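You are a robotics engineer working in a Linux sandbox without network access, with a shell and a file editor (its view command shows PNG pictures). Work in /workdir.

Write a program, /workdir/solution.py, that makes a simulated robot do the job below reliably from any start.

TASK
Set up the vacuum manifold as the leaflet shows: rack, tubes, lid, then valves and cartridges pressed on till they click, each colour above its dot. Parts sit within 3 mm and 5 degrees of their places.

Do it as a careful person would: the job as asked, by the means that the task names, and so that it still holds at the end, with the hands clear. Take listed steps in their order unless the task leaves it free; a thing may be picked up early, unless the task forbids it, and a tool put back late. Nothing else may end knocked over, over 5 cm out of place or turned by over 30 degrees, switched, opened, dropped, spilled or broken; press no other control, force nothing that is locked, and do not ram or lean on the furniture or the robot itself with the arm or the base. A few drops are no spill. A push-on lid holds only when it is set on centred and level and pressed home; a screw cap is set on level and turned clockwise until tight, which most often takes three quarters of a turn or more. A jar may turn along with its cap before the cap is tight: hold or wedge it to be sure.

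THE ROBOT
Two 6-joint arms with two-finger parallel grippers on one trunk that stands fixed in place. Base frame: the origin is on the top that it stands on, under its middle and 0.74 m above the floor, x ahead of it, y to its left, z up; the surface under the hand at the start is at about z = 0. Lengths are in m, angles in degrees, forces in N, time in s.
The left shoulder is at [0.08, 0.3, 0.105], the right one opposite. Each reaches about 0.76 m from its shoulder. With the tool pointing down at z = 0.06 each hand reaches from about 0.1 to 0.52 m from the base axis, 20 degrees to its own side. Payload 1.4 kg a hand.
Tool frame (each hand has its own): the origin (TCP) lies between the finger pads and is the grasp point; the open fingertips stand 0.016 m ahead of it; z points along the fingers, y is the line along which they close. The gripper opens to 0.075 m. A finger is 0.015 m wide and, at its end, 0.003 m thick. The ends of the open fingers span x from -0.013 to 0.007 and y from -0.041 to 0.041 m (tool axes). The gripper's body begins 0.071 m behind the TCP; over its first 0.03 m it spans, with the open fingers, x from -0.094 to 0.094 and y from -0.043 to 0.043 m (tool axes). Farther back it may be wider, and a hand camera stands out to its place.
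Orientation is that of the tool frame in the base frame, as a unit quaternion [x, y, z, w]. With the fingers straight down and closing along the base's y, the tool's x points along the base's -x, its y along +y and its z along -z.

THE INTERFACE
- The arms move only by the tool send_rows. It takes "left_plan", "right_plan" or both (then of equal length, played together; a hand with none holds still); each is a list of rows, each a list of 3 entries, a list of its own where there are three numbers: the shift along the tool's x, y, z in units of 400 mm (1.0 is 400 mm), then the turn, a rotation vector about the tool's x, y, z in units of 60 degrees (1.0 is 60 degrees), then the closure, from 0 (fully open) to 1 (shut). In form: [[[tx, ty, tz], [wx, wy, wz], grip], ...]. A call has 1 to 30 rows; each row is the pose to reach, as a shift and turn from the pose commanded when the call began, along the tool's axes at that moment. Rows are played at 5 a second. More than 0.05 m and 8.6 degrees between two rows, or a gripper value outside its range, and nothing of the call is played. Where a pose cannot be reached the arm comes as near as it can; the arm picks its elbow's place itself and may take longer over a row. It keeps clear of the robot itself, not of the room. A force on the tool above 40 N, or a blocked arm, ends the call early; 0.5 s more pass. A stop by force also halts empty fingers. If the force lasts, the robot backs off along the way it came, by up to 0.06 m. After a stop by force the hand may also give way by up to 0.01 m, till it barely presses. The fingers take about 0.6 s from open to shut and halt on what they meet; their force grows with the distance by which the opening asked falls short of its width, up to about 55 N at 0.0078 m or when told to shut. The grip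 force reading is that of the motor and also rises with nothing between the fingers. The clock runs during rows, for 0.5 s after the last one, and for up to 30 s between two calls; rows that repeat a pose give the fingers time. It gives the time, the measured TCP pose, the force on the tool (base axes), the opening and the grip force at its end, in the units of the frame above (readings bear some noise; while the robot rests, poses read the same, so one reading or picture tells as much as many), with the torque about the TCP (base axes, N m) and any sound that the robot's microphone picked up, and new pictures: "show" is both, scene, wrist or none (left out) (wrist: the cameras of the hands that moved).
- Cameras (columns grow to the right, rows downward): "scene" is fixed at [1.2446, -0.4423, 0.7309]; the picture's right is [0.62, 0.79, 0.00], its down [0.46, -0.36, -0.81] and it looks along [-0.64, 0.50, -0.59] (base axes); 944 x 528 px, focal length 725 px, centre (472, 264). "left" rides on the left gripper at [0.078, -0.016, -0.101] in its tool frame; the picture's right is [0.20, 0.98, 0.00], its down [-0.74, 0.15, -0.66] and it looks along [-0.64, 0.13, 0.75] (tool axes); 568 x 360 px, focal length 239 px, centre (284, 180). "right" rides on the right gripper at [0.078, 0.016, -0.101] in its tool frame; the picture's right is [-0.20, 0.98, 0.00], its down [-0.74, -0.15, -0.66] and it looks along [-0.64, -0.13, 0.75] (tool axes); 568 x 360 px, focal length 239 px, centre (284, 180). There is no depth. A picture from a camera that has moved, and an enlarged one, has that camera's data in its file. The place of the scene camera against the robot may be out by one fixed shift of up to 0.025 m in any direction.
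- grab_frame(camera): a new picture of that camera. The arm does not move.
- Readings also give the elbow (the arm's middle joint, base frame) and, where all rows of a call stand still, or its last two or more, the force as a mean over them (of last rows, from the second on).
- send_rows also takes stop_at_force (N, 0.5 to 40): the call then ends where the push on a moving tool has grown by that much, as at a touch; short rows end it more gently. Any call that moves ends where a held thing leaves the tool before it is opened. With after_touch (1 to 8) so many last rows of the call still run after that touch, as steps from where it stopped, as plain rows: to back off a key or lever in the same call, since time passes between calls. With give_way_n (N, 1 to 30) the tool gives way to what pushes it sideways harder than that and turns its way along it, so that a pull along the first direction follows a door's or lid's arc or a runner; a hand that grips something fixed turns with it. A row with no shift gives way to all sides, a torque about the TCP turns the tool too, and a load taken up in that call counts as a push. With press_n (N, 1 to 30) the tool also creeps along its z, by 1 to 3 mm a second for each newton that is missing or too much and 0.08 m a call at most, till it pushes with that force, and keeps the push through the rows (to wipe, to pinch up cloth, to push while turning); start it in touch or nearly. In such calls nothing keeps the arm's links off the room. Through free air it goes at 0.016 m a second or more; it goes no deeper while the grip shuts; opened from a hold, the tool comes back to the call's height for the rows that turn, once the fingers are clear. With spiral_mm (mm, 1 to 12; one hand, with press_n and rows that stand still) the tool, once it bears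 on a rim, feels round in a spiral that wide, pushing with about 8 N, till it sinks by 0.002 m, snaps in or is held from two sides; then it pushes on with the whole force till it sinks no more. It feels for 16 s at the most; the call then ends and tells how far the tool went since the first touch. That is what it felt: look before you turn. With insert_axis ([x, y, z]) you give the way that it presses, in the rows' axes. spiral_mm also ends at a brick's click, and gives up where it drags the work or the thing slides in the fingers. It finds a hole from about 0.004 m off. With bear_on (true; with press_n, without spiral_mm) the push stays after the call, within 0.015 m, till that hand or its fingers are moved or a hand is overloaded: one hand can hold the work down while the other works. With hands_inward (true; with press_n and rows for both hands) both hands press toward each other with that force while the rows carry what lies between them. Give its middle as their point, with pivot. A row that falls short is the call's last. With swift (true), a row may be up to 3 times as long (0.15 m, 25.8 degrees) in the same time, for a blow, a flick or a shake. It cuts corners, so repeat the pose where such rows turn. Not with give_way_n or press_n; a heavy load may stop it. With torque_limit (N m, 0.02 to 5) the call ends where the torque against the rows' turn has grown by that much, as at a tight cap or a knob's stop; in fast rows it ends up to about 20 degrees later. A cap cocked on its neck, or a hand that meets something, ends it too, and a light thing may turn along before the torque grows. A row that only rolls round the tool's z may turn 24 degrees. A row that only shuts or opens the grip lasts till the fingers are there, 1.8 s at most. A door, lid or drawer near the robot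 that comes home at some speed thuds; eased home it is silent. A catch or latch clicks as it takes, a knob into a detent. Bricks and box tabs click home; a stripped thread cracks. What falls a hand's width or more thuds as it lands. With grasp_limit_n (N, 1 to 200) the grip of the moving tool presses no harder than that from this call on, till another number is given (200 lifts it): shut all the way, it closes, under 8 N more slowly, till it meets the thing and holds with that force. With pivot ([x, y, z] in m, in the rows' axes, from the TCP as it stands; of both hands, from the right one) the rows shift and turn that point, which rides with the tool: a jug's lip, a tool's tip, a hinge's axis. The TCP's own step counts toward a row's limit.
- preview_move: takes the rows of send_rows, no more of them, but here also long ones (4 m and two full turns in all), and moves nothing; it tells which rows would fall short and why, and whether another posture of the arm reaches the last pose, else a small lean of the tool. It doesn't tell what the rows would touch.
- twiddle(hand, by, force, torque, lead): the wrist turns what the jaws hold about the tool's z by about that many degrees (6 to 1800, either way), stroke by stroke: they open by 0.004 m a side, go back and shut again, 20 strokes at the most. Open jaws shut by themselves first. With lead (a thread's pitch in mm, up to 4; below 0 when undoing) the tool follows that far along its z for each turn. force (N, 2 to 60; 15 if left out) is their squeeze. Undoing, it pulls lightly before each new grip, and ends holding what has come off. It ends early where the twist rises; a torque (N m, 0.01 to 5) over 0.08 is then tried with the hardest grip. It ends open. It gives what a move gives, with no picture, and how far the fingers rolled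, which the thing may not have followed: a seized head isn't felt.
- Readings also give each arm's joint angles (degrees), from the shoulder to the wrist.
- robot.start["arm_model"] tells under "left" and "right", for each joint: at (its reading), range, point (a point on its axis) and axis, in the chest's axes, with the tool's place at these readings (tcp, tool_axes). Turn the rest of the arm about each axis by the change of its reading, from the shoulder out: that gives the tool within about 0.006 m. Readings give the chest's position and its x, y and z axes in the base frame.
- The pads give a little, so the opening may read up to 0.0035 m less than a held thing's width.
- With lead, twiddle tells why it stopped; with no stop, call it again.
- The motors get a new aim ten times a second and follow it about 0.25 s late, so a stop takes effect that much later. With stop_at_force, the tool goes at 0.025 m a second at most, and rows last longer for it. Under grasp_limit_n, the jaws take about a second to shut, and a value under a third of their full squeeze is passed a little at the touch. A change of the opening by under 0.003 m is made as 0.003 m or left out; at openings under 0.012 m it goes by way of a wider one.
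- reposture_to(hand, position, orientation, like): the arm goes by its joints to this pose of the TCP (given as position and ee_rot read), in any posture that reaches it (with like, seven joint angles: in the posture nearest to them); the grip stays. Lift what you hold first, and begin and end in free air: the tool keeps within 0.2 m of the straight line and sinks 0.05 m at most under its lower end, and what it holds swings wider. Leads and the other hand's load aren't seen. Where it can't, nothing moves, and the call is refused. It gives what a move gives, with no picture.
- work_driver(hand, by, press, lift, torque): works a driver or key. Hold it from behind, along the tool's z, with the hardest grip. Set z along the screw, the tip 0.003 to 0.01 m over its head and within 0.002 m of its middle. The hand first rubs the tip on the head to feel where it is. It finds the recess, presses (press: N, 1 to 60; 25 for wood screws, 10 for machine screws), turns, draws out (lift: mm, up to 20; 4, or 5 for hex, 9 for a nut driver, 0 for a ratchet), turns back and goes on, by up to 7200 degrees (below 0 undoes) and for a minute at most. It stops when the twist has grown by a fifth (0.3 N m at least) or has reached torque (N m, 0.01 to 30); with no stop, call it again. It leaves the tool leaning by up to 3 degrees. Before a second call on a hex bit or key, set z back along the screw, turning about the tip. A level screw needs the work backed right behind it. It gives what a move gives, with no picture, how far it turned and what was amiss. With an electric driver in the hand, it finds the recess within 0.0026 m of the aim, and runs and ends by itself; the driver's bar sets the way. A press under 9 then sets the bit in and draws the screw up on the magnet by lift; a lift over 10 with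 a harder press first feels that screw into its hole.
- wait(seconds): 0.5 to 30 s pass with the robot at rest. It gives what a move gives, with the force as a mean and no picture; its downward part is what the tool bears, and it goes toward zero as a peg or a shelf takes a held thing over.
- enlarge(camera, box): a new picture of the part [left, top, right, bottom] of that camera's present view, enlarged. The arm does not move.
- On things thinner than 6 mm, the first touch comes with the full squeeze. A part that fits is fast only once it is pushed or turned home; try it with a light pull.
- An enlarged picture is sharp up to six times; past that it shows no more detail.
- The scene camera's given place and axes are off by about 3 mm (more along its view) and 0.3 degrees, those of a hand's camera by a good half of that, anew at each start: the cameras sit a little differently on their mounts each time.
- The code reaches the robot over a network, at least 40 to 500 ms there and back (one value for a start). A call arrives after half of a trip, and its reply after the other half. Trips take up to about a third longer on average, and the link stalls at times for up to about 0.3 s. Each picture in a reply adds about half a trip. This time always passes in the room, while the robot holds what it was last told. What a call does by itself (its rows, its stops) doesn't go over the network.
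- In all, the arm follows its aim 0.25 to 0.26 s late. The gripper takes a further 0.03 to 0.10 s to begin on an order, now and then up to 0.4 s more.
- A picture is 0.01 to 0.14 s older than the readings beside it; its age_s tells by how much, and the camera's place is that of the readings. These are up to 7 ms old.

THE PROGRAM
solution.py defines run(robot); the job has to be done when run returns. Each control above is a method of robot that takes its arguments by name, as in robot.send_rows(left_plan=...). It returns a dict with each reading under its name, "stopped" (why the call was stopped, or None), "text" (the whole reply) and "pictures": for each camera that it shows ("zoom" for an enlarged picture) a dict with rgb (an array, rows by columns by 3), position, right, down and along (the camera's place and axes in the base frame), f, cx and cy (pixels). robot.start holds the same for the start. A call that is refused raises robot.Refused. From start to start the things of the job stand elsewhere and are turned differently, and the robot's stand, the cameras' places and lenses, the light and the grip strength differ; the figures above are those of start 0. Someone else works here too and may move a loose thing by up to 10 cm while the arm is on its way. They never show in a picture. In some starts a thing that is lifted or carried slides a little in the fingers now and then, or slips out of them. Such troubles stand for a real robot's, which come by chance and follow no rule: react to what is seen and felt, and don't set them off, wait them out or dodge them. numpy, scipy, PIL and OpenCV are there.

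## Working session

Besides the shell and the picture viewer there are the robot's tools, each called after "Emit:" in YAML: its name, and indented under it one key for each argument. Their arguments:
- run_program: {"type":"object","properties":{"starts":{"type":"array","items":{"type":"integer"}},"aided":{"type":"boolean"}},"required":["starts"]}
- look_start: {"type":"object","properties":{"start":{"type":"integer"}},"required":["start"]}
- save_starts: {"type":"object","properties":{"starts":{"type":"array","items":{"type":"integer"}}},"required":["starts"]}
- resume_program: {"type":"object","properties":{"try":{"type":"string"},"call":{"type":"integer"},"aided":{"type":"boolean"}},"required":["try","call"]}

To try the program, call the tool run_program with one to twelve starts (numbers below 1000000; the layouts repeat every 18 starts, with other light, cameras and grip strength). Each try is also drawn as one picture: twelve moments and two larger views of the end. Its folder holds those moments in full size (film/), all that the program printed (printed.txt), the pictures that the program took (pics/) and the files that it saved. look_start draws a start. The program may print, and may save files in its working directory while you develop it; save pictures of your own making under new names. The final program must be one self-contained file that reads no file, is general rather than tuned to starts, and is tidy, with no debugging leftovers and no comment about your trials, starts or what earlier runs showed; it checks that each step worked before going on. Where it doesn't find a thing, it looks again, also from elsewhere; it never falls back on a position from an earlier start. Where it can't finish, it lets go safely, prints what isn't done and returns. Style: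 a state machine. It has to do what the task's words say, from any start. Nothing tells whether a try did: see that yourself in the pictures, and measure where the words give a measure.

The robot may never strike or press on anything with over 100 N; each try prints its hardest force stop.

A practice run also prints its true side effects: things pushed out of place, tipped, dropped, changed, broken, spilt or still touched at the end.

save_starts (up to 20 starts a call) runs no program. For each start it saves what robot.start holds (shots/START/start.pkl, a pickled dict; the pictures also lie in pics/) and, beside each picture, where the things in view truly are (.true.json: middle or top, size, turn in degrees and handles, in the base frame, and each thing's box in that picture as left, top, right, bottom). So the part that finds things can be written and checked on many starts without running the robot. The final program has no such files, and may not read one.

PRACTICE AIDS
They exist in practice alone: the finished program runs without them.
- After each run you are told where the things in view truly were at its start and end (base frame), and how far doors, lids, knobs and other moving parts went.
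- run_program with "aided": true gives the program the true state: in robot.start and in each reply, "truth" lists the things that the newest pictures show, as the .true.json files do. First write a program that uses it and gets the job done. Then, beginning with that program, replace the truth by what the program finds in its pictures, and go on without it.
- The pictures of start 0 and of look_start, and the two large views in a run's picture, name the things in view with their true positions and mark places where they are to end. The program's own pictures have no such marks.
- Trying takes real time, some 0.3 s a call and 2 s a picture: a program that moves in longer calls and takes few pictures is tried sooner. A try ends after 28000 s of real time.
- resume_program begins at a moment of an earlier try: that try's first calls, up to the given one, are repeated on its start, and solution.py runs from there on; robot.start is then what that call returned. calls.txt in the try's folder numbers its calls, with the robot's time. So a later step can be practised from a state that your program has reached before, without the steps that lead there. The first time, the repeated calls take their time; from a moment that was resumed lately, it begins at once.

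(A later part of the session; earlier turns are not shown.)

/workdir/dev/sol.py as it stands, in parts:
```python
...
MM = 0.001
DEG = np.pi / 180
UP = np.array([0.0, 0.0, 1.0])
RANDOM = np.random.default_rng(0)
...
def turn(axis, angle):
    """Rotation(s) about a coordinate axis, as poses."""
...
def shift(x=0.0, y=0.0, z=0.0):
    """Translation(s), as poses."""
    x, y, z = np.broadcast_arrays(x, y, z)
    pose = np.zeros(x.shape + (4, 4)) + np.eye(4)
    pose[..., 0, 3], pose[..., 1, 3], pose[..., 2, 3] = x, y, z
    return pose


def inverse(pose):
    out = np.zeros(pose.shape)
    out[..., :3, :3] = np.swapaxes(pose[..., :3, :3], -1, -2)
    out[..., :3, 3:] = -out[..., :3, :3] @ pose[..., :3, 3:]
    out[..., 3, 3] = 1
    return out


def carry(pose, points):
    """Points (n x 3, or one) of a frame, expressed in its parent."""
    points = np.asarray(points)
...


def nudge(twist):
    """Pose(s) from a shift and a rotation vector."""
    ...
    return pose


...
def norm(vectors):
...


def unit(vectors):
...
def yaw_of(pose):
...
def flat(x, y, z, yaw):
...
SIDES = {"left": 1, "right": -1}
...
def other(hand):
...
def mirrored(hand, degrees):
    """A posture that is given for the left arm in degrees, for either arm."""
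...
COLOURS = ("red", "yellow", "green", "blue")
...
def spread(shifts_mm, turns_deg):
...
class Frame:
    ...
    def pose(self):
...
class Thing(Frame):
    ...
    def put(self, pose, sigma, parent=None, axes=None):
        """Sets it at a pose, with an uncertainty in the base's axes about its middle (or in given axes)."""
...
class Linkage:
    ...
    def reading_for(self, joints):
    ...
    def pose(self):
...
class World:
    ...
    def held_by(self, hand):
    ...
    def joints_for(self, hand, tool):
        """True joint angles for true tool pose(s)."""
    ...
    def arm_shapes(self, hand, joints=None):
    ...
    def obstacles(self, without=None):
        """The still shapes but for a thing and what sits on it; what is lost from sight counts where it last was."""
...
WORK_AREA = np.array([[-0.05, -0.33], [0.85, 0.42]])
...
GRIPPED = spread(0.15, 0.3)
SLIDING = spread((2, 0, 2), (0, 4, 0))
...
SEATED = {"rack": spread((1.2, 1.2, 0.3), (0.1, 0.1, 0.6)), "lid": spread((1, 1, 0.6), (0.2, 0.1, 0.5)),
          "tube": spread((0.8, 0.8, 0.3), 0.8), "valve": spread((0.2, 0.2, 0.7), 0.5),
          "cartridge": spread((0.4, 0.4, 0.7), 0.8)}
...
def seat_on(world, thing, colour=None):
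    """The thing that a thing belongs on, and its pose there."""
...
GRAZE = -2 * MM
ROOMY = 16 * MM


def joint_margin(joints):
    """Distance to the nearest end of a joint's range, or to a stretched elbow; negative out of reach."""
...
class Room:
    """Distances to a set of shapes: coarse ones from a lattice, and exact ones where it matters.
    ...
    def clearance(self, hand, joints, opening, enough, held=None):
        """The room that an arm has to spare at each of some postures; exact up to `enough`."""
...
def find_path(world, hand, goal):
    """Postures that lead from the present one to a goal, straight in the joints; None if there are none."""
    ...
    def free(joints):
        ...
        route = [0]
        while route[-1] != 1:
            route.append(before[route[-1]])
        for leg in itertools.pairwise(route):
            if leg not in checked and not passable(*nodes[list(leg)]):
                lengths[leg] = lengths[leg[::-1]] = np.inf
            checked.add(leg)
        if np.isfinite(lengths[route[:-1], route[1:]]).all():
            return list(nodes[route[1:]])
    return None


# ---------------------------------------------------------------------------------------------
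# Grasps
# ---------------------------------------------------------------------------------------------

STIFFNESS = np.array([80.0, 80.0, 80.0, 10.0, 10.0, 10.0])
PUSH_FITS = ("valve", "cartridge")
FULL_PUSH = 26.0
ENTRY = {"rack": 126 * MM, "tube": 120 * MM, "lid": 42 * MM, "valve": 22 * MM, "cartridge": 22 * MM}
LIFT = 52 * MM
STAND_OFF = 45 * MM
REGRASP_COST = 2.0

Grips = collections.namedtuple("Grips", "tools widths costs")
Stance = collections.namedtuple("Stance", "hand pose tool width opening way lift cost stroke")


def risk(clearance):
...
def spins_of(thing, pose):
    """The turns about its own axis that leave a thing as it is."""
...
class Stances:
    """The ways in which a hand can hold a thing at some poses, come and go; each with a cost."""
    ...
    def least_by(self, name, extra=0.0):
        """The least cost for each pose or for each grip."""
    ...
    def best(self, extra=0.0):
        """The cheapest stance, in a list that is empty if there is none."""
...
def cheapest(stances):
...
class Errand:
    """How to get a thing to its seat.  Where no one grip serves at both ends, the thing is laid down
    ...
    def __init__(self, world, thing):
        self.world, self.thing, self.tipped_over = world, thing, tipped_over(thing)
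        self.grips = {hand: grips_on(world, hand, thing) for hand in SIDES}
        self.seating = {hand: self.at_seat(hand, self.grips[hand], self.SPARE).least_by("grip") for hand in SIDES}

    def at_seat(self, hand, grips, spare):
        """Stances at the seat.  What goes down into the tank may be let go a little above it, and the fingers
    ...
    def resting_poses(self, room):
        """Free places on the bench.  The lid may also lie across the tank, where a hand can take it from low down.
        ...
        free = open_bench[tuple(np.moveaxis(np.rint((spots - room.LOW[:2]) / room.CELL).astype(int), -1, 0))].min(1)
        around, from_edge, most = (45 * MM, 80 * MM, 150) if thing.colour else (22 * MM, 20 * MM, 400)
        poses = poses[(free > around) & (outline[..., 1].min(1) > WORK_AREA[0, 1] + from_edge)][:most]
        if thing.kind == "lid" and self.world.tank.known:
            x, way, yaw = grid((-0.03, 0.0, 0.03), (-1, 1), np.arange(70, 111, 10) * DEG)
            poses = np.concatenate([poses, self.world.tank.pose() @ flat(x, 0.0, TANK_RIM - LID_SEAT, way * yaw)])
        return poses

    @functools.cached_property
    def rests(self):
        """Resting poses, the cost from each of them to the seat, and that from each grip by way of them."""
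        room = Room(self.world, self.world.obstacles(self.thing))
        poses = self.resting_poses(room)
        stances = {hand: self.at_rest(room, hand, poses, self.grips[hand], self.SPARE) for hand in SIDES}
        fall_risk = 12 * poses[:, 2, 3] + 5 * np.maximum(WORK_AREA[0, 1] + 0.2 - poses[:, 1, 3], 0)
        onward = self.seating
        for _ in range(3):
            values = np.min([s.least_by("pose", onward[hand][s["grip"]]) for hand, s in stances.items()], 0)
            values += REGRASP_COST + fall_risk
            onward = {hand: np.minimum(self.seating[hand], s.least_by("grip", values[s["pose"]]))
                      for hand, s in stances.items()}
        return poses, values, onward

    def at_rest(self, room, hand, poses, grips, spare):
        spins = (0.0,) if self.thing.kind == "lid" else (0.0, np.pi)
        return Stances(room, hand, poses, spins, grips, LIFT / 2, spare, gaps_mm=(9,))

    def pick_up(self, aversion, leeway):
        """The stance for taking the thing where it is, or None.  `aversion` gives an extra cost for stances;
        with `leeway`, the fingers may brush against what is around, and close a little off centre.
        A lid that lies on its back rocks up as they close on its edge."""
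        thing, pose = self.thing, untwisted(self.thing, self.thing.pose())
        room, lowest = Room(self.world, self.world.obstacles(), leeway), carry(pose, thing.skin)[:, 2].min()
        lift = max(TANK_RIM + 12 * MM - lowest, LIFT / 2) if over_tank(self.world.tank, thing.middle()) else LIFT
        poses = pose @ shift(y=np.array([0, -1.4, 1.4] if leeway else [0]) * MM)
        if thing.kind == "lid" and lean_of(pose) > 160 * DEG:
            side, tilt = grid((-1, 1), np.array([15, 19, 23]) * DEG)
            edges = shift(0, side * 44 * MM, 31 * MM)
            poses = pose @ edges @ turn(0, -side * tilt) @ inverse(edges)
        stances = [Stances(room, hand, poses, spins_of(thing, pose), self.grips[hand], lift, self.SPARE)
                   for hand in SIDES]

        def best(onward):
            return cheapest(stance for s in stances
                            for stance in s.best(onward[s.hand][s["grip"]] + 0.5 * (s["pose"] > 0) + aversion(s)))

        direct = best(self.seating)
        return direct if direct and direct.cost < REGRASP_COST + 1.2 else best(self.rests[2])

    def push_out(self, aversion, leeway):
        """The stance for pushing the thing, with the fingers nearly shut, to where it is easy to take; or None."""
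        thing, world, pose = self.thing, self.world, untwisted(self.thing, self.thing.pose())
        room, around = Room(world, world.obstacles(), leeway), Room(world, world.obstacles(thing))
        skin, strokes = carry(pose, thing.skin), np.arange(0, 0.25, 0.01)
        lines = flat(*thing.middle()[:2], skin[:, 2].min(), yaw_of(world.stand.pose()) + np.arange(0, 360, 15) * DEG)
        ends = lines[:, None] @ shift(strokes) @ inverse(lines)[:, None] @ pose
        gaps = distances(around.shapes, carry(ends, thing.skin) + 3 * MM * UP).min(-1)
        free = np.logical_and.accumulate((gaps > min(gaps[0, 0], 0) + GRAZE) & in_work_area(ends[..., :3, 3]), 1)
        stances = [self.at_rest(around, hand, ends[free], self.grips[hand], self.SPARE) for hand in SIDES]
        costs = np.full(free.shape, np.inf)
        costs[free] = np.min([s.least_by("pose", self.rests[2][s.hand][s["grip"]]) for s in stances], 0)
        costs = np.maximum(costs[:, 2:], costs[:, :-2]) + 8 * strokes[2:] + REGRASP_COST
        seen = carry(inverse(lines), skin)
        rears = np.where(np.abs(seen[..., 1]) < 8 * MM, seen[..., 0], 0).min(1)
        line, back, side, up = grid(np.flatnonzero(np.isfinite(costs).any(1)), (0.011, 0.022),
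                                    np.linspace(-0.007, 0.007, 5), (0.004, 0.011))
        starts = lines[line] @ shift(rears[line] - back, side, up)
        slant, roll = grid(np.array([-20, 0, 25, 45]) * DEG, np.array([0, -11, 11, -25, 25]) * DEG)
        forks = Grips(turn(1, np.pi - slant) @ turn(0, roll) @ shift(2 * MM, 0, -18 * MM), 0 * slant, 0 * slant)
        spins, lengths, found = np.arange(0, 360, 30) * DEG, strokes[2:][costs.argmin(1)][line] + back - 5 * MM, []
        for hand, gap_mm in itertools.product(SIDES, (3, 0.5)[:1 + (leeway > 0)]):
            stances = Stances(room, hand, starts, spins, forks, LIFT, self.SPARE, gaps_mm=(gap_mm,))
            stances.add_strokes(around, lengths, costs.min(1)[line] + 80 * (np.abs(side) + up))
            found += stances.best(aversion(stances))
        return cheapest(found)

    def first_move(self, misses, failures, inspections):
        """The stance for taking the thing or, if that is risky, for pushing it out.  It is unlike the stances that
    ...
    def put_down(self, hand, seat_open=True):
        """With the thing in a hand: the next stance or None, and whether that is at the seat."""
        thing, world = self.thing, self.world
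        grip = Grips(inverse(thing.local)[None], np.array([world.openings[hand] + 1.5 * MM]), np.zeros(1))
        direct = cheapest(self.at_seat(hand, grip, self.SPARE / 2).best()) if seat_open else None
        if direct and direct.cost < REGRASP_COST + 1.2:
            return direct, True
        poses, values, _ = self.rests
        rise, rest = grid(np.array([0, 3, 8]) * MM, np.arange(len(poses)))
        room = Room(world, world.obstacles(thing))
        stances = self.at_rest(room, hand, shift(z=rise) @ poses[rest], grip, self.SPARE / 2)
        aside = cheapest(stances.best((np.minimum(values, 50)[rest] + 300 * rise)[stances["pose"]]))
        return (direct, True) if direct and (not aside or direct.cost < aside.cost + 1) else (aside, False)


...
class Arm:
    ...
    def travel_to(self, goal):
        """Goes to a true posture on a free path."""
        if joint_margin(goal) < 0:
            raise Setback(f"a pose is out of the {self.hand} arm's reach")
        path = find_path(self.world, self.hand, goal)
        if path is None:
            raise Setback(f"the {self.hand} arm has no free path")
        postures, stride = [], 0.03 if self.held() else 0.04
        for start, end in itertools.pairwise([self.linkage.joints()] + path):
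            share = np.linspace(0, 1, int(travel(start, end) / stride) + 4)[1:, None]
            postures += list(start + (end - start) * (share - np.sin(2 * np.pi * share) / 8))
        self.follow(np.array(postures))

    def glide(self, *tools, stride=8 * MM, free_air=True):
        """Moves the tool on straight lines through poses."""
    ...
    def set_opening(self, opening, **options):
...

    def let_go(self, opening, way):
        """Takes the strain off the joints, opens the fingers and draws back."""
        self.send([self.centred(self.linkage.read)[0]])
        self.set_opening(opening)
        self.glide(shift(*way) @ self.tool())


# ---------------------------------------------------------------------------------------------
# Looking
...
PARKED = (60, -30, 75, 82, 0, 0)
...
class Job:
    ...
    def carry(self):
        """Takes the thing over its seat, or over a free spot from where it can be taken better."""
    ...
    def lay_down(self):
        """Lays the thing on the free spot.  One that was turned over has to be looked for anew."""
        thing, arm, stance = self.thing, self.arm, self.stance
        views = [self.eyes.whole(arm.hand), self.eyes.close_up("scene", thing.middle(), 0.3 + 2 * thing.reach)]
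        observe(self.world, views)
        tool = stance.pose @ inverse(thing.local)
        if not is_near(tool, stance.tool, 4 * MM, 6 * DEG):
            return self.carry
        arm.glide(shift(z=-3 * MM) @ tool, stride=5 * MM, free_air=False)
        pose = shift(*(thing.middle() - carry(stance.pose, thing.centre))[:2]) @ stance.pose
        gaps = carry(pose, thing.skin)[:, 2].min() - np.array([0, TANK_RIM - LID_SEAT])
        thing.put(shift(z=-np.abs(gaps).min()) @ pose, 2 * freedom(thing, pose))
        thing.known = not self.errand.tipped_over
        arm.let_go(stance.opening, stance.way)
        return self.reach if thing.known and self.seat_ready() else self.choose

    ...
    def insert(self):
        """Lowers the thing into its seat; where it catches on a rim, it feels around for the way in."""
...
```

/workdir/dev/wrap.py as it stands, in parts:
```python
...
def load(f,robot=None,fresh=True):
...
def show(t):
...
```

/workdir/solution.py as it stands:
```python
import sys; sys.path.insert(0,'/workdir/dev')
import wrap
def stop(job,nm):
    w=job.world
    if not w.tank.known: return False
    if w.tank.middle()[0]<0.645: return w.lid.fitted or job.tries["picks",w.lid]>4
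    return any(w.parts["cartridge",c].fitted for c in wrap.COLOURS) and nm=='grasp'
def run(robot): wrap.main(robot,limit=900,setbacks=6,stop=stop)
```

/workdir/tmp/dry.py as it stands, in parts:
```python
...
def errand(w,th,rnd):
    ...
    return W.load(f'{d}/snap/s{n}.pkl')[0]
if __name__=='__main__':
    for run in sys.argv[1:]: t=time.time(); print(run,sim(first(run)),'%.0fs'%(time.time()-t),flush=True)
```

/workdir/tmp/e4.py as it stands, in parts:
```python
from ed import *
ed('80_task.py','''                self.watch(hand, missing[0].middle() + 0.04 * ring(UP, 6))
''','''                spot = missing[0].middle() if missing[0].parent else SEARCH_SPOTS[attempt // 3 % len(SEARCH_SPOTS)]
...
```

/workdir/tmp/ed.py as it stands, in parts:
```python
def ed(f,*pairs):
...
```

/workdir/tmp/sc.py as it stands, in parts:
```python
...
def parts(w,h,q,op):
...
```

Emit:
run_program:
  starts: [1053,1064]
  aided: true

```text
start 1053: the program ran to its end; ended at 545 s after 213 calls; force stops 0; side effects: wj tube red is still touched; picture: runs/031_start1053/film.png
truly, at the start (base frame, m): manifold tank middle [0.628, 0.017, 0.062], turned 2.0 degrees; collection rack middle [0.55, 0.172, 0.057], turned 0.0 degrees; manifold lid middle [0.427, 0.331, 0.031], turned 159.0 degrees; red collection tube middle [0.316, 0.082, 0.058], turned 0.0 degrees; yellow collection tube middle [0.212, 0.082, 0.058], turned 0.0 degrees; green collection tube middle [0.368, 0.082, 0.058], turned 0.0 degrees; blue collection tube middle [0.264, 0.082, 0.058], turned 0.0 degrees; red flow valve middle [0.272, -0.1, 0.008], turned 89.0 degrees; red extraction cartridge middle [0.291, 0.205, 0.009], turned 178.0 degrees; yellow flow valve middle [0.41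, -0.066, 0.015], turned 137.0 degrees; yellow extraction cartridge middle [0.264, 0.02, 0.045], turned 0.0 degrees; green flow valve middle [0.291, -0.085, 0.009], turned 41.0 degrees; green extraction cartridge middle [0.298, -0.012, 0.022], turned -63.0 degrees; blue flow valve middle [0.412, 0.149, 0.015], turned 90.0 degrees; blue extraction cartridge middle [0.213, 0.201, 0.009], turned -132.0 degrees; lid board middle [0.55, 0.24, 0.004], turned 0.0 degrees
truly, at the end (base frame, m): manifold tank middle [0.628, 0.017, 0.062], turned 2.0 degrees; collection rack middle [0.605, 0.016, 0.061], turned 2.0 degrees; manifold lid middle [0.427, 0.331, 0.031], turned 159.0 degrees; red collection tube middle [0.539, 0.015, 0.129], turned -49.0 degrees; yellow collection tube middle [0.582, 0.016, 0.067], turned 49.0 degrees; green collection tube middle [0.626, 0.016, 0.067], turned 20.0 degrees; blue collection tube middle [0.67, 0.019, 0.067], turned 39.0 degrees; red flow valve middle [0.272, -0.1, 0.008], turned 89.0 degrees; red extraction cartridge middle [0.291, 0.205, 0.009], turned 178.0 degrees; yellow flow valve middle [0.41, -0.066, 0.015], turned 137.0 degrees; yellow extraction cartridge middle [0.264, 0.02, 0.045], turned 0.0 degrees; green flow valve middle [0.291, -0.085, 0.009], turned 43.0 degrees; green extraction cartridge middle [0.298, -0.012, 0.022], turned -63.0 degrees; blue flow valve middle [0.412, 0.149, 0.015], turned 90.0 degrees; lid board middle [0.55, 0.24, 0.004], turned 0.0 degrees; cartridge board middle [0.29, 0.02, 0.023], turned 0.0 degrees

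start 1064: the program ran to its end; ended at 528 s after 209 calls; force stops 0; side effects: wj tube red is still touched; picture: runs/031_start1064/film.png
truly, at the start (base frame, m): manifold tank middle [0.662, -0.051, 0.062], turned 3.0 degrees; collection rack middle [0.6, 0.143, 0.057], turned 109.0 degrees; manifold lid middle [0.525, 0.338, 0.031], turned 172.0 degrees; red collection tube middle [0.316, 0.082, 0.058], turned 0.0 degrees; yellow collection tube middle [0.212, 0.082, 0.058], turned 0.0 degrees; green collection tube middle [0.368, 0.082, 0.058], turned 0.0 degrees; blue collection tube middle [0.264, 0.082, 0.058], turned 0.0 degrees; red flow valve middle [0.28, -0.01, 0.016], turned 4.0 degrees; red extraction cartridge middle [0.123, 0.056, 0.009], turned 36.0 degrees; yellow flow valve middle [0.346, -0.101, 0.008], turned 4.0 degrees; yellow extraction cartridge middle [0.264, 0.02, 0.045], turned 0.0 degrees; green flow valve middle [0.237, -0.089, 0.015], turned 2.0 degrees; green extraction cartridge middle [0.316, 0.02, 0.045], turned 0.0 degrees; blue flow valve middle [0.334, 0.262, 0.015], turned 144.0 degrees; blue extraction cartridge middle [0.152, 0.102, 0.009], turned 6.0 degrees; lid board middle [0.554, 0.222, 0.004], turned -3.0 degrees
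truly, at the end (base frame, m): manifold tank middle [0.662, -0.051, 0.062], turned 3.0 degrees; collection rack middle [0.64, -0.052, 0.061], turned -177.0 degrees; manifold lid middle [0.525, 0.338, 0.031], turned 172.0 degrees; red collection tube middle [0.574, -0.055, 0.081], turned -30.0 degrees; yellow collection tube middle [0.618, -0.053, 0.067], turned -59.0 degrees; green collection tube middle [0.662, -0.05, 0.067], turned -13.0 degrees; blue collection tube middle [0.706, -0.048, 0.067], turned 49.0 degrees; red flow valve middle [0.279, -0.011, 0.016], turned 3.0 degrees; yellow flow valve middle [0.346, -0.101, 0.008], turned 4.0 degrees; green flow valve middle [0.237, -0.089, 0.015], turned 2.0 degrees; blue flow valve middle [0.334, 0.262, 0.015], turned 144.0 degrees; blue extraction cartridge middle [0.152, 0.102, 0.009], turned 6.0 degrees; lid board middle [0.554, 0.222, 0.004], turned -3.0 degrees; cartridge board middle [0.29, 0.019, 0.023], turned 0.0 degrees; manifold leaflet middle [0.917, 0.214, 0.133], turned -1.0 degrees
truly, parts that move: spectrophotometer wavelength dial turns from 0 (shut) to 150 (open) degrees: -0 at the start, -0 to -0 on the way, -0 at the end
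```

```bash
cd /workdir && cp tmp/solution_029.py solution.py; cd tmp; cat > lp.py <<'E'
import sys; sys.path.insert(0,'/workdir/dev')
import wrap as W,time
from sol import *
np.set_printoptions(precision=1,suppress=True,linewidth=200)
def seat(w,t):
    h,s=seat_on(w,t); P=h.pose()@s; t.put(P,SEATED[t.kind],h,P); t.fitted=True; t.known=True
def getjob(s):
    job,_=W.load(f'/workdir/runs/031_start{s}/snap/end.pkl'); w=job.world
    seat(w,w.parts['tube','red']); return job,w
if __name__=='__main__':
    job,w=getjob(1053); lid=w.lid
    for t in w.large: print(W.show(t),t.known)
    e=Errand(w,lid)
    for h in SIDES:
        g=e.grips[h]; ok=np.isfinite(e.seating[h])
        print(h,[(int(round(G[0,3]*1000)),int(round(G[2,3]*1000)),int(round(np.arctan2(-G[2,0],-G[2,2])/DEG)),round(c,1)) for G,c in zip(g.tools[ok],e.seating[h][ok].tolist())])
    P=flat(0,0,0,124*DEG); P=shift(*(np.array([.482,-.196,.027])-carry(P,lid.centre)))@P; P[2,3]-=carry(P,lid.skin)[:,2].min()
    lid.put(P,spread(1,1))
    st=e.first_move([],0,0); G=inverse(st.pose)@st.tool
    print(st.hand,G[:3,3]*1000,np.arctan2(-G[2,0],-G[2,2])/DEG,st.cost)
    rng=np.random.default_rng(1)
    for k in range(25):
        d=rng.normal(size=6)*spread(1,1.2)*(SLIDING>0)*(k>0)
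        grip=Grips((G@nudge(d))[None],np.array([28*MM]),np.zeros(1))
        b=cheapest(e.at_seat(st.hand,grip,e.SPARE/2).best())
        print(d/spread(1,1),b and (round(b.cost,2),w.joints_for(st.hand,b.tool)/DEG,joint_margin(w.joints_for(st.hand,shift(z=b.lift)@b.tool))/DEG))
E
python3 lp.py; python3 seq.py 030 1053 215 10 m.png
```

```text
stand@bench [290.4  19.5  23. ] l0.0 y0.2 True
tank@bench [628.8  17.4  62.2] l0.0 y1.8 True
lid@bench [426.5 331.8  31.5] l2.5 y159.5 True
rack@tank [605.5  17.   62. ] l0.1 y2.0 True
leaflet@bench [922.3 263.7 130. ] l0.0 y-3.0 True
board@bench [549.8 240.8   4. ] l0.0 y0.3 True
left [(-11, 50, 60, 0.5), (-12, 51, 60, 0.7), (-11, 49, 67, 0.4), (-13, 50, 67, 0.6), (-11, 47, 75, 0.4), (-13, 48, 75, 0.6), (-30, 51, 54, 0.8), (-32, 53, 54, 1.0), (-31, 50, 60, 0.7), (-32, 51, 60, 0.9), (-31, 49, 67, 0.6), (-33, 50, 67, 0.8), (-31, 47, 75, 0.6), (-33, 48, 75, 0.8), (-31, 46, 82, 0.5), (-33, 46, 82, 0.7), (-50, 51, 54, 0.9), (-52, 53, 54, 1.1), (-51, 50, 60, 0.8), (-52, 51, 60, 1.0), (-51, 49, 67, 0.8), (-53, 50, 67, 1.0), (-45, 46, 75, 0.7), (-51, 47, 75, 0.7), (-53, 48, 75, 0.9), (-45, 45, 82, 0.6), (-51, 46, 82, 0.7), (-53, 46, 82, 0.9), (-45, 44, 90, 0.9), (-51, 44, 90, 0.9), (-53, 44, 90, 1.1), (-82, 52, 48, 3.6), (-83, 54, 48, 3.8), (-82, 51, 54, 3.4), (-84, 53, 54, 3.6), (-83, 50, 60, 3.4), (-84, 51, 60, 3.6), (-83, 49, 67, 3.4), (-85, 50, 67, 3.6), (-77, 46, 75, 3.2), (-83, 47, 75, 3.3), (-85, 48, 75, 3.5), (-77, 45, 82, 3.2), (-83, 46, 82, 3.3), (-85, 46, 82, 3.5), (-77, 44, 90, 3.3), (-83, 44, 90, 3.4), (-85, 44, 90, 3.5)]
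right [(-11, 50, 60, 0.7), (-12, 51, 60, 0.8), (-11, 49, 67, 0.5), (-13, 50, 67, 0.6), (-11, 47, 75, 0.4), (-13, 48, 75, 0.6), (-31, 50, 60, 0.7), (-32, 51, 60, 0.9), (-31, 49, 67, 0.6), (-33, 50, 67, 0.8), (-31, 47, 75, 0.6), (-33, 48, 75, 0.8), (-31, 46, 82, 0.5), (-33, 46, 82, 0.7), (-50, 51, 54, 1.0), (-52, 53, 54, 1.2), (-51, 50, 60, 0.9), (-52, 51, 60, 1.1), (-51, 49, 67, 0.8), (-53, 50, 67, 1.0), (-45, 46, 75, 0.7), (-51, 47, 75, 0.8), (-53, 48, 75, 1.0), (-45, 45, 82, 0.6), (-51, 46, 82, 0.7), (-53, 46, 82, 0.9), (-45, 44, 90, 0.9), (-51, 44, 90, 0.9), (-53, 44, 90, 1.1), (-82, 52, 48, 3.7), (-83, 54, 48, 3.9), (-82, 51, 54, 3.5), (-84, 53, 54, 3.7), (-83, 50, 60, 3.4), (-84, 51, 60, 3.6), (-83, 49, 67, 3.4), (-85, 50, 67, 3.6), (-77, 46, 75, 3.2), (-83, 47, 75, 3.3), (-85, 48, 75, 3.5), (-77, 45, 82, 3.2), (-83, 46, 82, 3.3), (-85, 46, 82, 3.5), (-77, 44, 90, 3.3), (-83, 44, 90, 3.3), (-85, 44, 90, 3.5)]
right [ 5.6  0.  56.2] 20.000000000000007 7.293545243381979
[ 0.  0.  0. -0.  0.  0.] None
[-0.5  0.   0.4  0.   0.   0. ] None
[-0.7 -0.  -0.5  0.   0.  -0. ] None
[-0.8 -0.   0.  -0.   1.6  0. ] None
[-2.7 -0.  -0.2 -0.   0.3  0. ] None
[ 2.1 -0.  -0.4  0.   0.8  0. ] None
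[-0.5 -0.   0.2  0.  -1.5 -0. ] None
[-0.1 -0.  -0.1  0.   0.  -0. ] None
[ 0.6  0.   0.3 -0.   0.9 -0. ] None
[ 0.9 -0.   0.9 -0.  -1.5 -0. ] None
[ 0.1  0.  -1.  -0.   0.2 -0. ] None
[ 0.2  0.  -1.6  0.   1.5 -0. ] None
[-0.8  0.   0.3  0.  -0.4 -0. ] None
[-0.1 -0.   0.8  0.  -2.  -0. ] None
[ 0.9  0.  -0.6 -0.   0.5  0. ] None
[ 0.9  0.  -0.1 -0.   1.3 -0. ] None
[-0.1  0.  -1.4  0.  -0.8  0. ] None
[-0.1  0.   1.2  0.  -1.1 -0. ] None
[ 1.8 -0.  -0.7  0.  -0.2  0. ] None
[ 0.   0.  -0.7  0.  -1.2  0. ] None
[ 1.5 -0.  -2.5  0.   3.1 -0. ] None
[-1.3  0.  -0.8 -0.  -0.4  0. ] None
[-0.4  0.  -0.2 -0.  -0.4 -0. ] None
[ 0.  -0.  -1.1  0.  -0.1 -0. ] None
[ 0.5 -0.  -0.2  0.   0.3 -0. ] None
```

View /workdir/tmp/m.png

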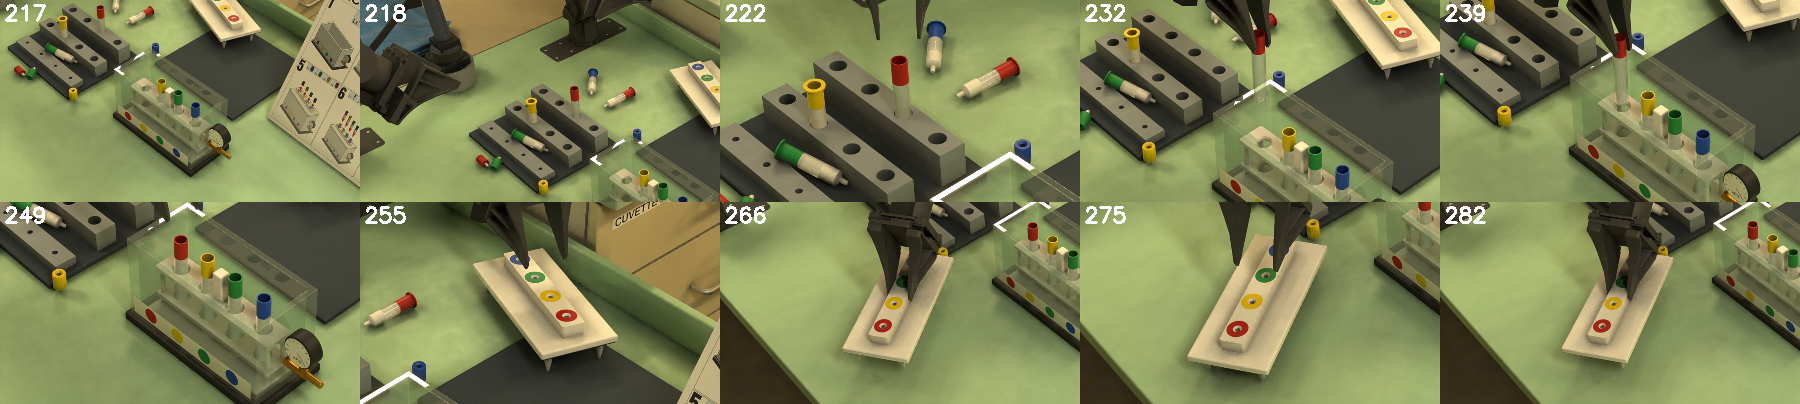

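```bash
cd /workdir/tmp; cat > chain.py <<'E'
from lp import *
import sol
def chain(w,t,seed,verbose=False):
    rng=np.random.default_rng(seed); sol.RANDOM=np.random.default_rng(seed)
    P0,par=t.pose(),t.parent; e=Errand(w,t); out=[]
    for k in range(7):
        st=e.first_move([],0,0)
        if not st: out.append('none'); break
        G=inverse(st.pose)@st.tool; fr=w.hands[st.hand]
        out.append('%s %.0f c%.1f'%(st.hand[0],np.arctan2(-G[2,0],-G[2,2])/DEG,st.cost))
        G=G@nudge(rng.normal(size=6)*spread(.7,.8)*(SLIDING>0))
        t.put(fr.pose()@inverse(G),GRIPPED,fr,fr.pose()); w.openings[st.hand]=st.width-1.5*MM
        s2,at=e.put_down(st.hand)
        if at: out.append('SEAT'); break
        if not s2: out.append('nodown'); break
        out.append('[%.0f %.0f %.0f y%.0f c%.1f]'%(*s2.pose[:3,3]*1000,yaw_of(s2.pose)/DEG,s2.cost))
        if hasattr(e,'laid'): e.laid.append(s2.pose)
        t.put(shift(*rng.normal(size=2)*1.5*MM)@s2.pose@(turn(2,rng.normal()*.7*DEG)),spread(1,1))
    t.put(P0,spread(1,1)); return out
if __name__=='__main__':
    job,w=getjob(int(sys.argv[1]))
    for seed in range(int(sys.argv[2]),int(sys.argv[3])): print(seed,*chain(w,w.lid,seed),flush=True)
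E
cat > stuck.py <<'E'
from lp import *
job,w=getjob(1064); seat(w,w.lid)
for c in COLOURS: seat(w,w.parts['valve',c])
t=w.parts['cartridge','blue']; e=Errand(w,t); h='left'
S=e.at_seat(h,e.grips[h],e.SPARE/2); seat(w,t)
w.arms['right'].read=w.arms['right'].reading_for(mirrored('right',PARKED))
for k in np.argsort(S['cost'])[:40:4]:
    tool,way=shift(z=1.6*MM)@S['tool'][k],S['way'][k]; q=w.joints_for(h,tool); L=w.arms[h]; L.read=L.reading_for(q); w.openings[h]=S['opening'][k]
    print('%.1f'%S['cost'][k],q/DEG,'way',way*1000,'margin %.1f'%(joint_margin(w.joints_for(h,shift(*way)@tool))/DEG),'err %.1f'%(norm((w.hands[h].pose()-tool)[:3,3])*1000),'path',find_path(w,h,mirrored(h,PARKED)) is not None,end=' ')
    if 'way_out' in globals():
        o=way_out(w,h); print('out',o*1000,end=' '); L.read=L.reading_for(w.joints_for(h,shift(*o)@w.hands[h].pose())); print(find_path(w,h,mirrored(h,PARKED)) is not None,end='')
    print(flush=True)
E
(timeout 200 python3 chain.py 1053 0 14 > a.txt 2>&1 &  timeout 200 python3 stuck.py > b.txt 2>&1; wait); cat a.txt b.txt; grep -n "STRETCHED =" -r ../src
```

```text
0 l 60 c4.7 [487 -184 0 y86 c4.2] r 60 c1.3 SEAT
1 l 35 c7.2 [156 -153 0 y159 c6.8] r 0 c4.5 [403 -167 0 y15 c3.6] r 60 c1.0 SEAT
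2 l 60 c4.6 [475 -184 0 y87 c4.1] r 60 c1.4 SEAT
3 l 60 c4.7 [488 -176 0 y85 c4.3] r 60 c1.3 SEAT
4 l 60 c7.5 [431 -157 0 y-177 c7.0] r 20 c4.4 [470 -202 0 y-87 c4.0] l 60 c1.1 SEAT
5 l 42 c7.1 [184 -160 0 y150 c6.7] r 0 c4.4 [282 -172 0 y-9 c3.5] l 60 c1.0 SEAT
6 l 35 c6.6 [148 -150 0 y130 c6.2] r 20 c4.0 [424 -151 0 y31 c3.3] r 60 c1.0 SEAT
7 l 35 c6.7 [155 -139 0 y141 c6.3] r 20 c4.1 [464 -150 0 y18 c3.2] r 60 c0.9 SEAT
8 l 42 c6.9 [217 -195 0 y145 c7.1] r 0 c4.6 [404 -187 0 y30 c3.7] r 60 c1.0 SEAT
9 l 20 c6.8 [132 -136 0 y153 c6.5] r 20 c4.2 [456 -153 0 y16 c3.3] r 60 c0.9 SEAT
10 l 42 c6.9 [171 -163 0 y143 c6.5] r 20 c4.3 [482 -143 0 y13 c3.2] r 60 c0.9 SEAT
11 l 60 c4.6 [469 -182 0 y81 c4.2] r 60 c1.2 SEAT
12 l 60 c8.8 [576 16 99 y112 c9.3] l 75 c5.8 [576 16 99 y92 c5.3] r 82 c1.5 SEAT
13 l 35 c6.7 [158 -141 0 y142 c6.4] r 20 c4.2 [453 -153 0 y28 c3.3] r 60 c0.9 SEAT
1.3 [-21.5  61.4  43.8 -14.6  28.4  -0.3] way [ 0.  0. 45.] margin 6.0 err 6.3 path False 
1.4 [-21.4  60.6  45.2 -15.3  28.5  -0.3] way [ 0.  0. 45.] margin 7.0 err 6.3 path False 
1.7 [-21.5  62.2  35.4  -7.1  28.5  -0.3] way [-20.5  24.4  31.8] margin 14.1 err 6.3 path True 
5.3 [-24.3  56.9  52.2 -18.5  15.6  -0.3] way [-24.4  20.5  31.8] margin 20.0 err 6.3 path True 
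../src/10_geometry.py:139:STRETCHED = np.arctan2(-LINKS[2, 0], LINKS[2, 2])
```

```bash
cd /workdir/tmp; cat > chain2.py <<'E'
from chain import *
job,w=getjob(1053); lid=w.lid; orig=Errand.resting_poses
for seed in range(int(sys.argv[1]),int(sys.argv[2])):
    rng=np.random.default_rng(seed)
    P=flat(.482+rng.normal()*.002,-.196+rng.normal()*.002,0,(124+rng.normal()*2)*DEG); P[2,3]-=carry(P,lid.corners)[:,2].min()
    Errand.resting_poses=lambda s,room:np.concatenate([orig(s,room),P[None]])
    print(seed,*chain(w,lid,seed),flush=True)
E
(timeout 200 python3 chain2.py 0 8 > a.txt 2>&1 &  timeout 200 python3 chain2.py 8 16 > b.txt 2>&1; wait); cat a.txt b.txt; python3 - <<'E'
import glob
num=lambda f:int(f.split('/')[-1].split('_')[0])
print([f.split('/')[-1][:-4] for f in sorted(glob.glob('/workdir/runs/030_start1053/pics/*.png'),key=num) if 250<num(f)<340 and 'zoom' not in f])
E
```

```text
0 l 60 c4.7 [487 -184 0 y86 c4.2] r 60 c1.3 SEAT
1 l 35 c7.2 [156 -153 0 y159 c6.8] r 0 c4.5 [403 -167 0 y15 c3.6] r 60 c1.0 SEAT
2 l 60 c4.6 [475 -184 0 y87 c4.1] r 60 c1.4 SEAT
3 l 60 c4.7 [488 -176 0 y85 c4.3] r 60 c1.3 SEAT
4 l 60 c7.5 [431 -157 0 y-177 c7.0] r 20 c4.4 [470 -202 0 y-87 c4.0] l 60 c1.1 SEAT
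5 l 42 c7.1 [184 -160 0 y150 c6.7] r 0 c4.4 [282 -172 0 y-9 c3.5] l 60 c1.0 SEAT
6 l 35 c6.6 [148 -150 0 y130 c6.2] r 20 c4.0 [424 -151 0 y31 c3.3] r 60 c1.0 SEAT
7 l 35 c6.7 [155 -139 0 y141 c6.3] r 20 c4.1 [464 -150 0 y18 c3.2] r 60 c0.9 SEAT
8 l 42 c6.9 [217 -195 0 y145 c7.1] r 0 c4.6 [404 -187 0 y30 c3.7] r 60 c1.0 SEAT
9 l 20 c6.8 [132 -136 0 y153 c6.5] r 20 c4.2 [456 -153 0 y16 c3.3] r 60 c0.9 SEAT
10 l 42 c6.9 [171 -163 0 y143 c6.5] r 20 c4.3 [482 -143 0 y13 c3.2] r 60 c0.9 SEAT
11 l 60 c4.6 [469 -182 0 y81 c4.2] r 60 c1.2 SEAT
12 l 60 c7.6 [482 -194 0 y125 c7.1] l 60 c7.6 [482 -194 0 y125 c7.1] l 60 c7.6 [482 -194 0 y125 c7.1] l 60 c7.6 [482 -194 0 y125 c7.1] l 60 c7.6 [482 -194 0 y125 c7.1] l 60 c7.6 [482 -194 0 y125 c7.1] l 60 c7.6 [482 -194 0 y125 c7.1]
13 l 35 c6.7 [158 -141 0 y142 c6.4] r 20 c4.2 [453 -153 0 y28 c3.3] r 60 c0.9 SEAT
14 l 42 c7.0 [167 -157 0 y149 c6.6] r 20 c4.4 [460 -145 0 y22 c3.2] r 60 c0.9 SEAT
15 l 60 c5.1 [459 -193 0 y78 c4.2] r 60 c1.2 SEAT
['254_left', '265_left', '274_left', '281_left', '290_left', '299_left', '308_left', '316_left', '325_left', '333_left']
```

```bash
cd /workdir/tmp; cat > why.py <<'E'
from chain import *
job,w=getjob(1053); lid=w.lid; orig=Errand.resting_poses; rng=np.random.default_rng(12); sol.RANDOM=np.random.default_rng(12)
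P=flat(.482+rng.normal()*.002,-.196+rng.normal()*.002,0,(124+rng.normal()*2)*DEG); P[2,3]-=carry(P,lid.corners)[:,2].min()
Errand.resting_poses=lambda s,room:np.concatenate([orig(s,room),P[None]])
e=Errand(w,lid); poses,values,onward=e.rests; print(len(poses),np.isfinite(values).sum(),np.sort(values)[:20],values[-1])
room=Room(w,w.obstacles(lid)); lid.put(P,spread(1,1)); room2=Room(w,w.obstacles())
for h in SIDES:
    for nm,r,l,sp in (('rest',room,LIFT/2,6),('lift',room,LIFT,6),('room',room2,LIFT/2,6),('both',room2,LIFT,6),('both4',room2,LIFT,4)):
        s=Stances(r,h,P[None],(0.,),e.grips[h],l,sp*DEG); b=cheapest(s.best(onward[h][s['grip']]))
        print(h,nm,b and (round(b.cost,1),w.joints_for(h,b.tool)/DEG,w.joints_for(h,shift(z=LIFT)@b.tool)/DEG))
E
python3 why.py
```

```text
136 133 [3.  3.  3.  3.1 3.1 3.1 3.1 3.2 3.2 3.2 3.2 3.2 3.2 3.2 3.3 3.3 3.3 3.3 3.3 3.3] 6.906851094574462
left rest (np.float64(7.2), array([-48.8,  56.6,  49. ,  27.4,   4.6,   3.2]), array([-48.7,  59.1,  32.3,  41.5,   4.7,   3.2]))
left lift (np.float64(7.3), array([-48.5,  47.5,  74.3,  -0.8,   5.4,   2.3]), array([-48.4,  44.6,  67.3,   9.1,   5.5,   2.3]))
left room (np.float64(7.2), array([-48.8,  56.6,  49. ,  27.4,   4.6,   3.2]), array([-48.7,  59.1,  32.3,  41.5,   4.7,   3.2]))
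left both (np.float64(7.3), array([-48.5,  47.5,  74.3,  -0.8,   5.4,   2.3]), array([-48.4,  44.6,  67.3,   9.1,   5.5,   2.3]))
left both4 (np.float64(7.3), array([-48.5,  47.5,  74.3,  -0.8,   5.4,   2.3]), array([-48.4,  44.6,  67.3,   9.1,   5.5,   2.3]))
right rest (np.float64(4.6), array([  19.4,   36. ,   73.4,   71.1,   -0.2, -105.9]), array([  19.3,   36.2,   61.1,   83.1,   -0.2, -106. ]))
right lift (np.float64(7.9), array([16.6, 34.8, 74.6, 64.7, 18.8, 70.3]), array([16.6, 35. , 62.3, 76.7, 18.8, 70.2]))
right room (np.float64(4.6), array([  19.4,   36. ,   73.4,   71.1,   -0.2, -105.9]), array([  19.3,   36.2,   61.1,   83.1,   -0.2, -106. ]))
right both (np.float64(7.9), array([16.6, 34.8, 74.6, 64.7, 18.8, 70.3]), array([16.6, 35. , 62.3, 76.7, 18.8, 70.2]))
right both4 (np.float64(4.9), array([  19.4,   36. ,   73.4,   71.1,   -0.2, -105.9]), array([  19.3,   36.2,   61.1,   83.1,   -0.2, -106. ]))
```

```bash
cd /workdir/tmp; grep -c "way_out\|self.laid" ../src/*.py | grep -v ":0"; python3 - <<'E'
from ed import *
ed('60_plan.py',
'''            return list(nodes[route[1:]])
    return None
''','''            return list(nodes[route[1:]])
    return None


def way_out(world, hand):
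    """The short, straight shift of the tool that leads best into the open; zero if none gains room."""
    held, tool = world.held_by(hand), world.hands[hand].pose()
    room = Room(world, world.obstacles(held) + world.arm_shapes(other(hand)))
    along = np.linspace(0, 1, 9)[:, None]
    ways = np.vstack([(1 - along) * UP - along * tool[:3, 2], RANDOM.normal(size=(150, 3))])
    ways = np.vstack([length * unit(ways) for length in (STAND_OFF, STAND_OFF / 2)])
    steps = np.linspace(0, 1, 12)[:, None, None] * ways
    postures = world.joints_for(hand, shift(*np.moveaxis(steps, -1, 0)) @ tool)
    margins = joint_margin(postures)
    gaps, reached = np.full(margins.shape, -1.0), margins > np.clip(margins[0, 0], -DEG, 2 * DEG) - DEG
    gaps[reached] = room.clearance(hand, postures[reached], world.openings[hand], ROOMY, held)
    gains = (gaps.min(0) > gaps[0] + GRAZE) & (gaps[-1] > gaps[0] + MM)
    costs = np.where(gains, risk(gaps).mean(0) - 20 * gaps[-1], np.inf)
    return ways[costs.argmin()] * gains.any()
''',
'''ROOMY = 16 * MM
''','''ROOMY = 16 * MM
STAND_OFF = 45 * MM
''',
'''LIFT = 52 * MM
STAND_OFF = 45 * MM
''','''LIFT = 52 * MM
''',
'''        self.seating = {hand: self.at_seat(hand, self.grips[hand], self.SPARE).least_by("grip") for hand in SIDES}
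''','''        self.seating = {hand: self.at_seat(hand, self.grips[hand], self.SPARE).least_by("grip") for hand in SIDES}
        self.laid = []
''',
'''    @functools.cached_property
    def rests(self):
        """Resting poses, the cost from each of them to the seat, and that from each grip by way of them."""
        room = Room(self.world, self.world.obstacles(self.thing))
        poses = self.resting_poses(room)
        stances = {hand: self.at_rest(room, hand, poses, self.grips[hand], self.SPARE) for hand in SIDES}
        fall_risk = 12 * poses[:, 2, 3] + 5 * np.maximum(WORK_AREA[0, 1] + 0.2 - poses[:, 1, 3], 0)
''','''    @functools.cached_property
    def rests(self):
        """Resting poses, and each hand's stances at them."""
        room = Room(self.world, self.world.obstacles(self.thing))
        poses = self.resting_poses(room)
        return poses, {hand: self.at_rest(room, hand, poses, self.grips[hand], self.SPARE) for hand in SIDES}

    def routes(self):
        """Resting poses, the cost from each of them to the seat, and that from each grip by way of them.
        A place where the thing has been laid before costs more, so that it isn't carried in circles."""
        poses, stances = self.rests
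        fall_risk = 12 * poses[:, 2, 3] + 5 * np.maximum(WORK_AREA[0, 1] + 0.2 - poses[:, 1, 3], 0)
        uses = sum(norm(poses[:, :2, 3] - pose[:2, 3]) < 10 * MM for pose in self.laid)
''',
'''            values += REGRASP_COST + fall_risk
''','''            values += REGRASP_COST * (1 + uses) + fall_risk
''',
'''        A lid that lies on its back rocks up as they close on its edge."""
''','''        A lid that lies on its back rocks up as they close on its edge.  What was laid down here may be lifted
        as little as was reckoned with, and lies a little off the plan."""
''',
'''        stances = [Stances(room, hand, poses, spins_of(thing, pose), self.grips[hand], lift, self.SPARE)
                   for hand in SIDES]
''','''        spare = self.SPARE * (0.7 if self.laid else 1)
        if self.laid and lift == LIFT:
            poses, lift = np.concatenate([poses, poses]), np.repeat([LIFT, LIFT / 2], len(poses))
        stances = [Stances(room, hand, poses, spins_of(thing, pose), self.grips[hand], lift, spare) for hand in SIDES]
''',
'''else best(self.rests[2])''','''else best(self.routes()[2])''',
'''        costs = np.full(free.shape, np.inf)
        costs[free] = np.min([s.least_by("pose", self.rests[2][s.hand][s["grip"]]) for s in stances], 0)
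''','''        costs, onward = np.full(free.shape, np.inf), self.routes()[2]
        costs[free] = np.min([s.least_by("pose", onward[s.hand][s["grip"]]) for s in stances], 0)
''',
'''        poses, values, _ = self.rests
''','''        poses, values, _ = self.routes()
''')
ed('70_arms.py',
'''        """Goes to a true posture on a free path."""
''','''        """Goes to a true posture on a free path.  Where there is none, it gets clear for the next try."""
''',
'''        if path is None:
''','''        if path is None:
            self.get_clear()
''',
'''        self.set_opening(opening)
        self.glide(shift(*way) @ self.tool())''','''        self.set_opening(opening)
        if joint_margin(self.world.joints_for(self.hand, shift(*way) @ self.tool())) > -2 * DEG:
            self.glide(shift(*way) @ self.tool())
        else:
            self.get_clear()''',
'''    def let_go(self, opening, way):
''','''    def get_clear(self):
        """Draws the hand away from what is close around it."""
        way = way_out(self.world, self.hand)
        if way.any():
            self.glide(shift(*way) @ self.tool())

    def let_go(self, opening, way):
''')
ed('80_task.py','''        thing.known = not self.errand.tipped_over
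''','''        thing.known = not self.errand.tipped_over
        self.errand.laid.append(stance.pose)
''')
E
cd ..; python3 build.py; grep -n "\.rests" dev/sol.py; cd tmp; (timeout 200 python3 chain2.py 10 16 > a.txt 2>&1 &  timeout 200 python3 stuck.py > b.txt 2>&1; wait); cat a.txt b.txt; sed -n '/^def solve_joints/,/^def [a-z_]*(.*):$/p' ../src/10_geometry.py; grep -n "def reading_for" -B12 -A8 ../src/40_world.py
```

```text
1932:        poses, stances = self.rests
10 l 42 c6.9 [171 -163 0 y143 c6.5] r 20 c4.3 [482 -143 0 y13 c3.2] r 60 c0.9 SEAT
11 l 60 c4.6 [469 -182 0 y81 c4.2] r 60 c1.2 SEAT
12 l 60 c7.6 [482 -194 0 y125 c7.1] r 0 c4.8 [255 -182 0 y-21 c3.5] l 60 c1.0 SEAT
13 l 35 c6.7 [158 -141 0 y142 c6.4] r 20 c4.2 [453 -153 0 y28 c3.3] r 60 c0.9 SEAT
14 l 42 c7.0 [167 -157 0 y149 c6.6] r 20 c4.4 [460 -145 0 y22 c3.2] r 60 c0.9 SEAT
15 l 60 c5.1 [459 -193 0 y78 c4.2] r 60 c1.2 SEAT
1.3 [-21.5  61.4  43.8 -14.6  28.4  -0.3] way [ 0.  0. 45.] margin 6.0 err 6.3 path False out [-29.1  34.4  -0.5] True
1.4 [-21.4  60.6  45.2 -15.3  28.5  -0.3] way [ 0.  0. 45.] margin 7.0 err 6.3 path False out [-29.1  34.4  -0.5] True
1.7 [-21.5  62.2  35.4  -7.1  28.5  -0.3] way [-20.5  24.4  31.8] margin 14.1 err 6.3 path True out [-26.6  26.1 -25.2] True
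5.3 [-24.3  56.9  52.2 -18.5  15.6  -0.3] way [-24.4  20.5  31.8] margin 20.0 err 6.3 path True out [-26.5  36.2  -3. ] True
def solve_joints(hand, pose):
    """Joint angles for tool pose(s); NaN beyond the arm's length.  Ranges are not checked."""
    wrist = carry(pose, -LINKS[5]) - SHOULDER[hand]
    swing = np.arctan2(wrist[..., 1], wrist[..., 0])
    in_plane = turn(2, -swing) @ pose
    side = -np.arcsin(np.clip(in_plane[..., 1, 2], -1, 1))
    pitch = np.arctan2(in_plane[..., 0, 2], in_plane[..., 2, 2]) % (2 * np.pi)
    out = np.hypot(wrist[..., 0], wrist[..., 1]) - LINKS[0, 0] - LINKS[3, 2] * np.sin(pitch)
    high = wrist[..., 2] - LINKS[3, 2] * np.cos(pitch)
    upper, fore = norm(LINKS[1]), norm(LINKS[2])
    cosine = (out ** 2 + high ** 2 - upper ** 2 - fore ** 2) / (2 * upper * fore)
    bend = np.arccos(np.where(np.abs(cosine) <= 1, cosine, np.nan))
    lift = np.arctan2(out, high) - np.arctan2(fore * np.sin(bend), upper + fore * np.cos(bend))
    elbow = bend + STRETCHED
    roll = yaw_of(turn(0, -side) @ turn(1, -pitch) @ in_plane)
    return np.stack([swing, lift, elbow, pitch - lift - elbow, side, roll], -1)


def joint_twists(hand, joints):
87-        self.loads = weight_torques(hand, joints)
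88-
89-    def set_reading(self, joints):
90-        self.read, self.loads = joints, weight_torques(self.hand, joints)
91-
92-    def misreading(self, loads):
93-        values = self.values + self.world.error[self.states]
94-        return values[:6] + values[6:] * loads
95-
96-    def joints(self):
97-        return self.read + self.misreading(self.loads)
98-
99:    def reading_for(self, joints):
100-        return joints - self.misreading(weight_torques(self.hand, joints))
101-
102-    def displacement(self):
103-        return self.foot.pose() @ shift(*-SHOULDER[self.hand])
104-
105-    def links(self, joints):
106-        return list(self.displacement() @ np.array(link_poses(self.hand, joints)))
107-
```

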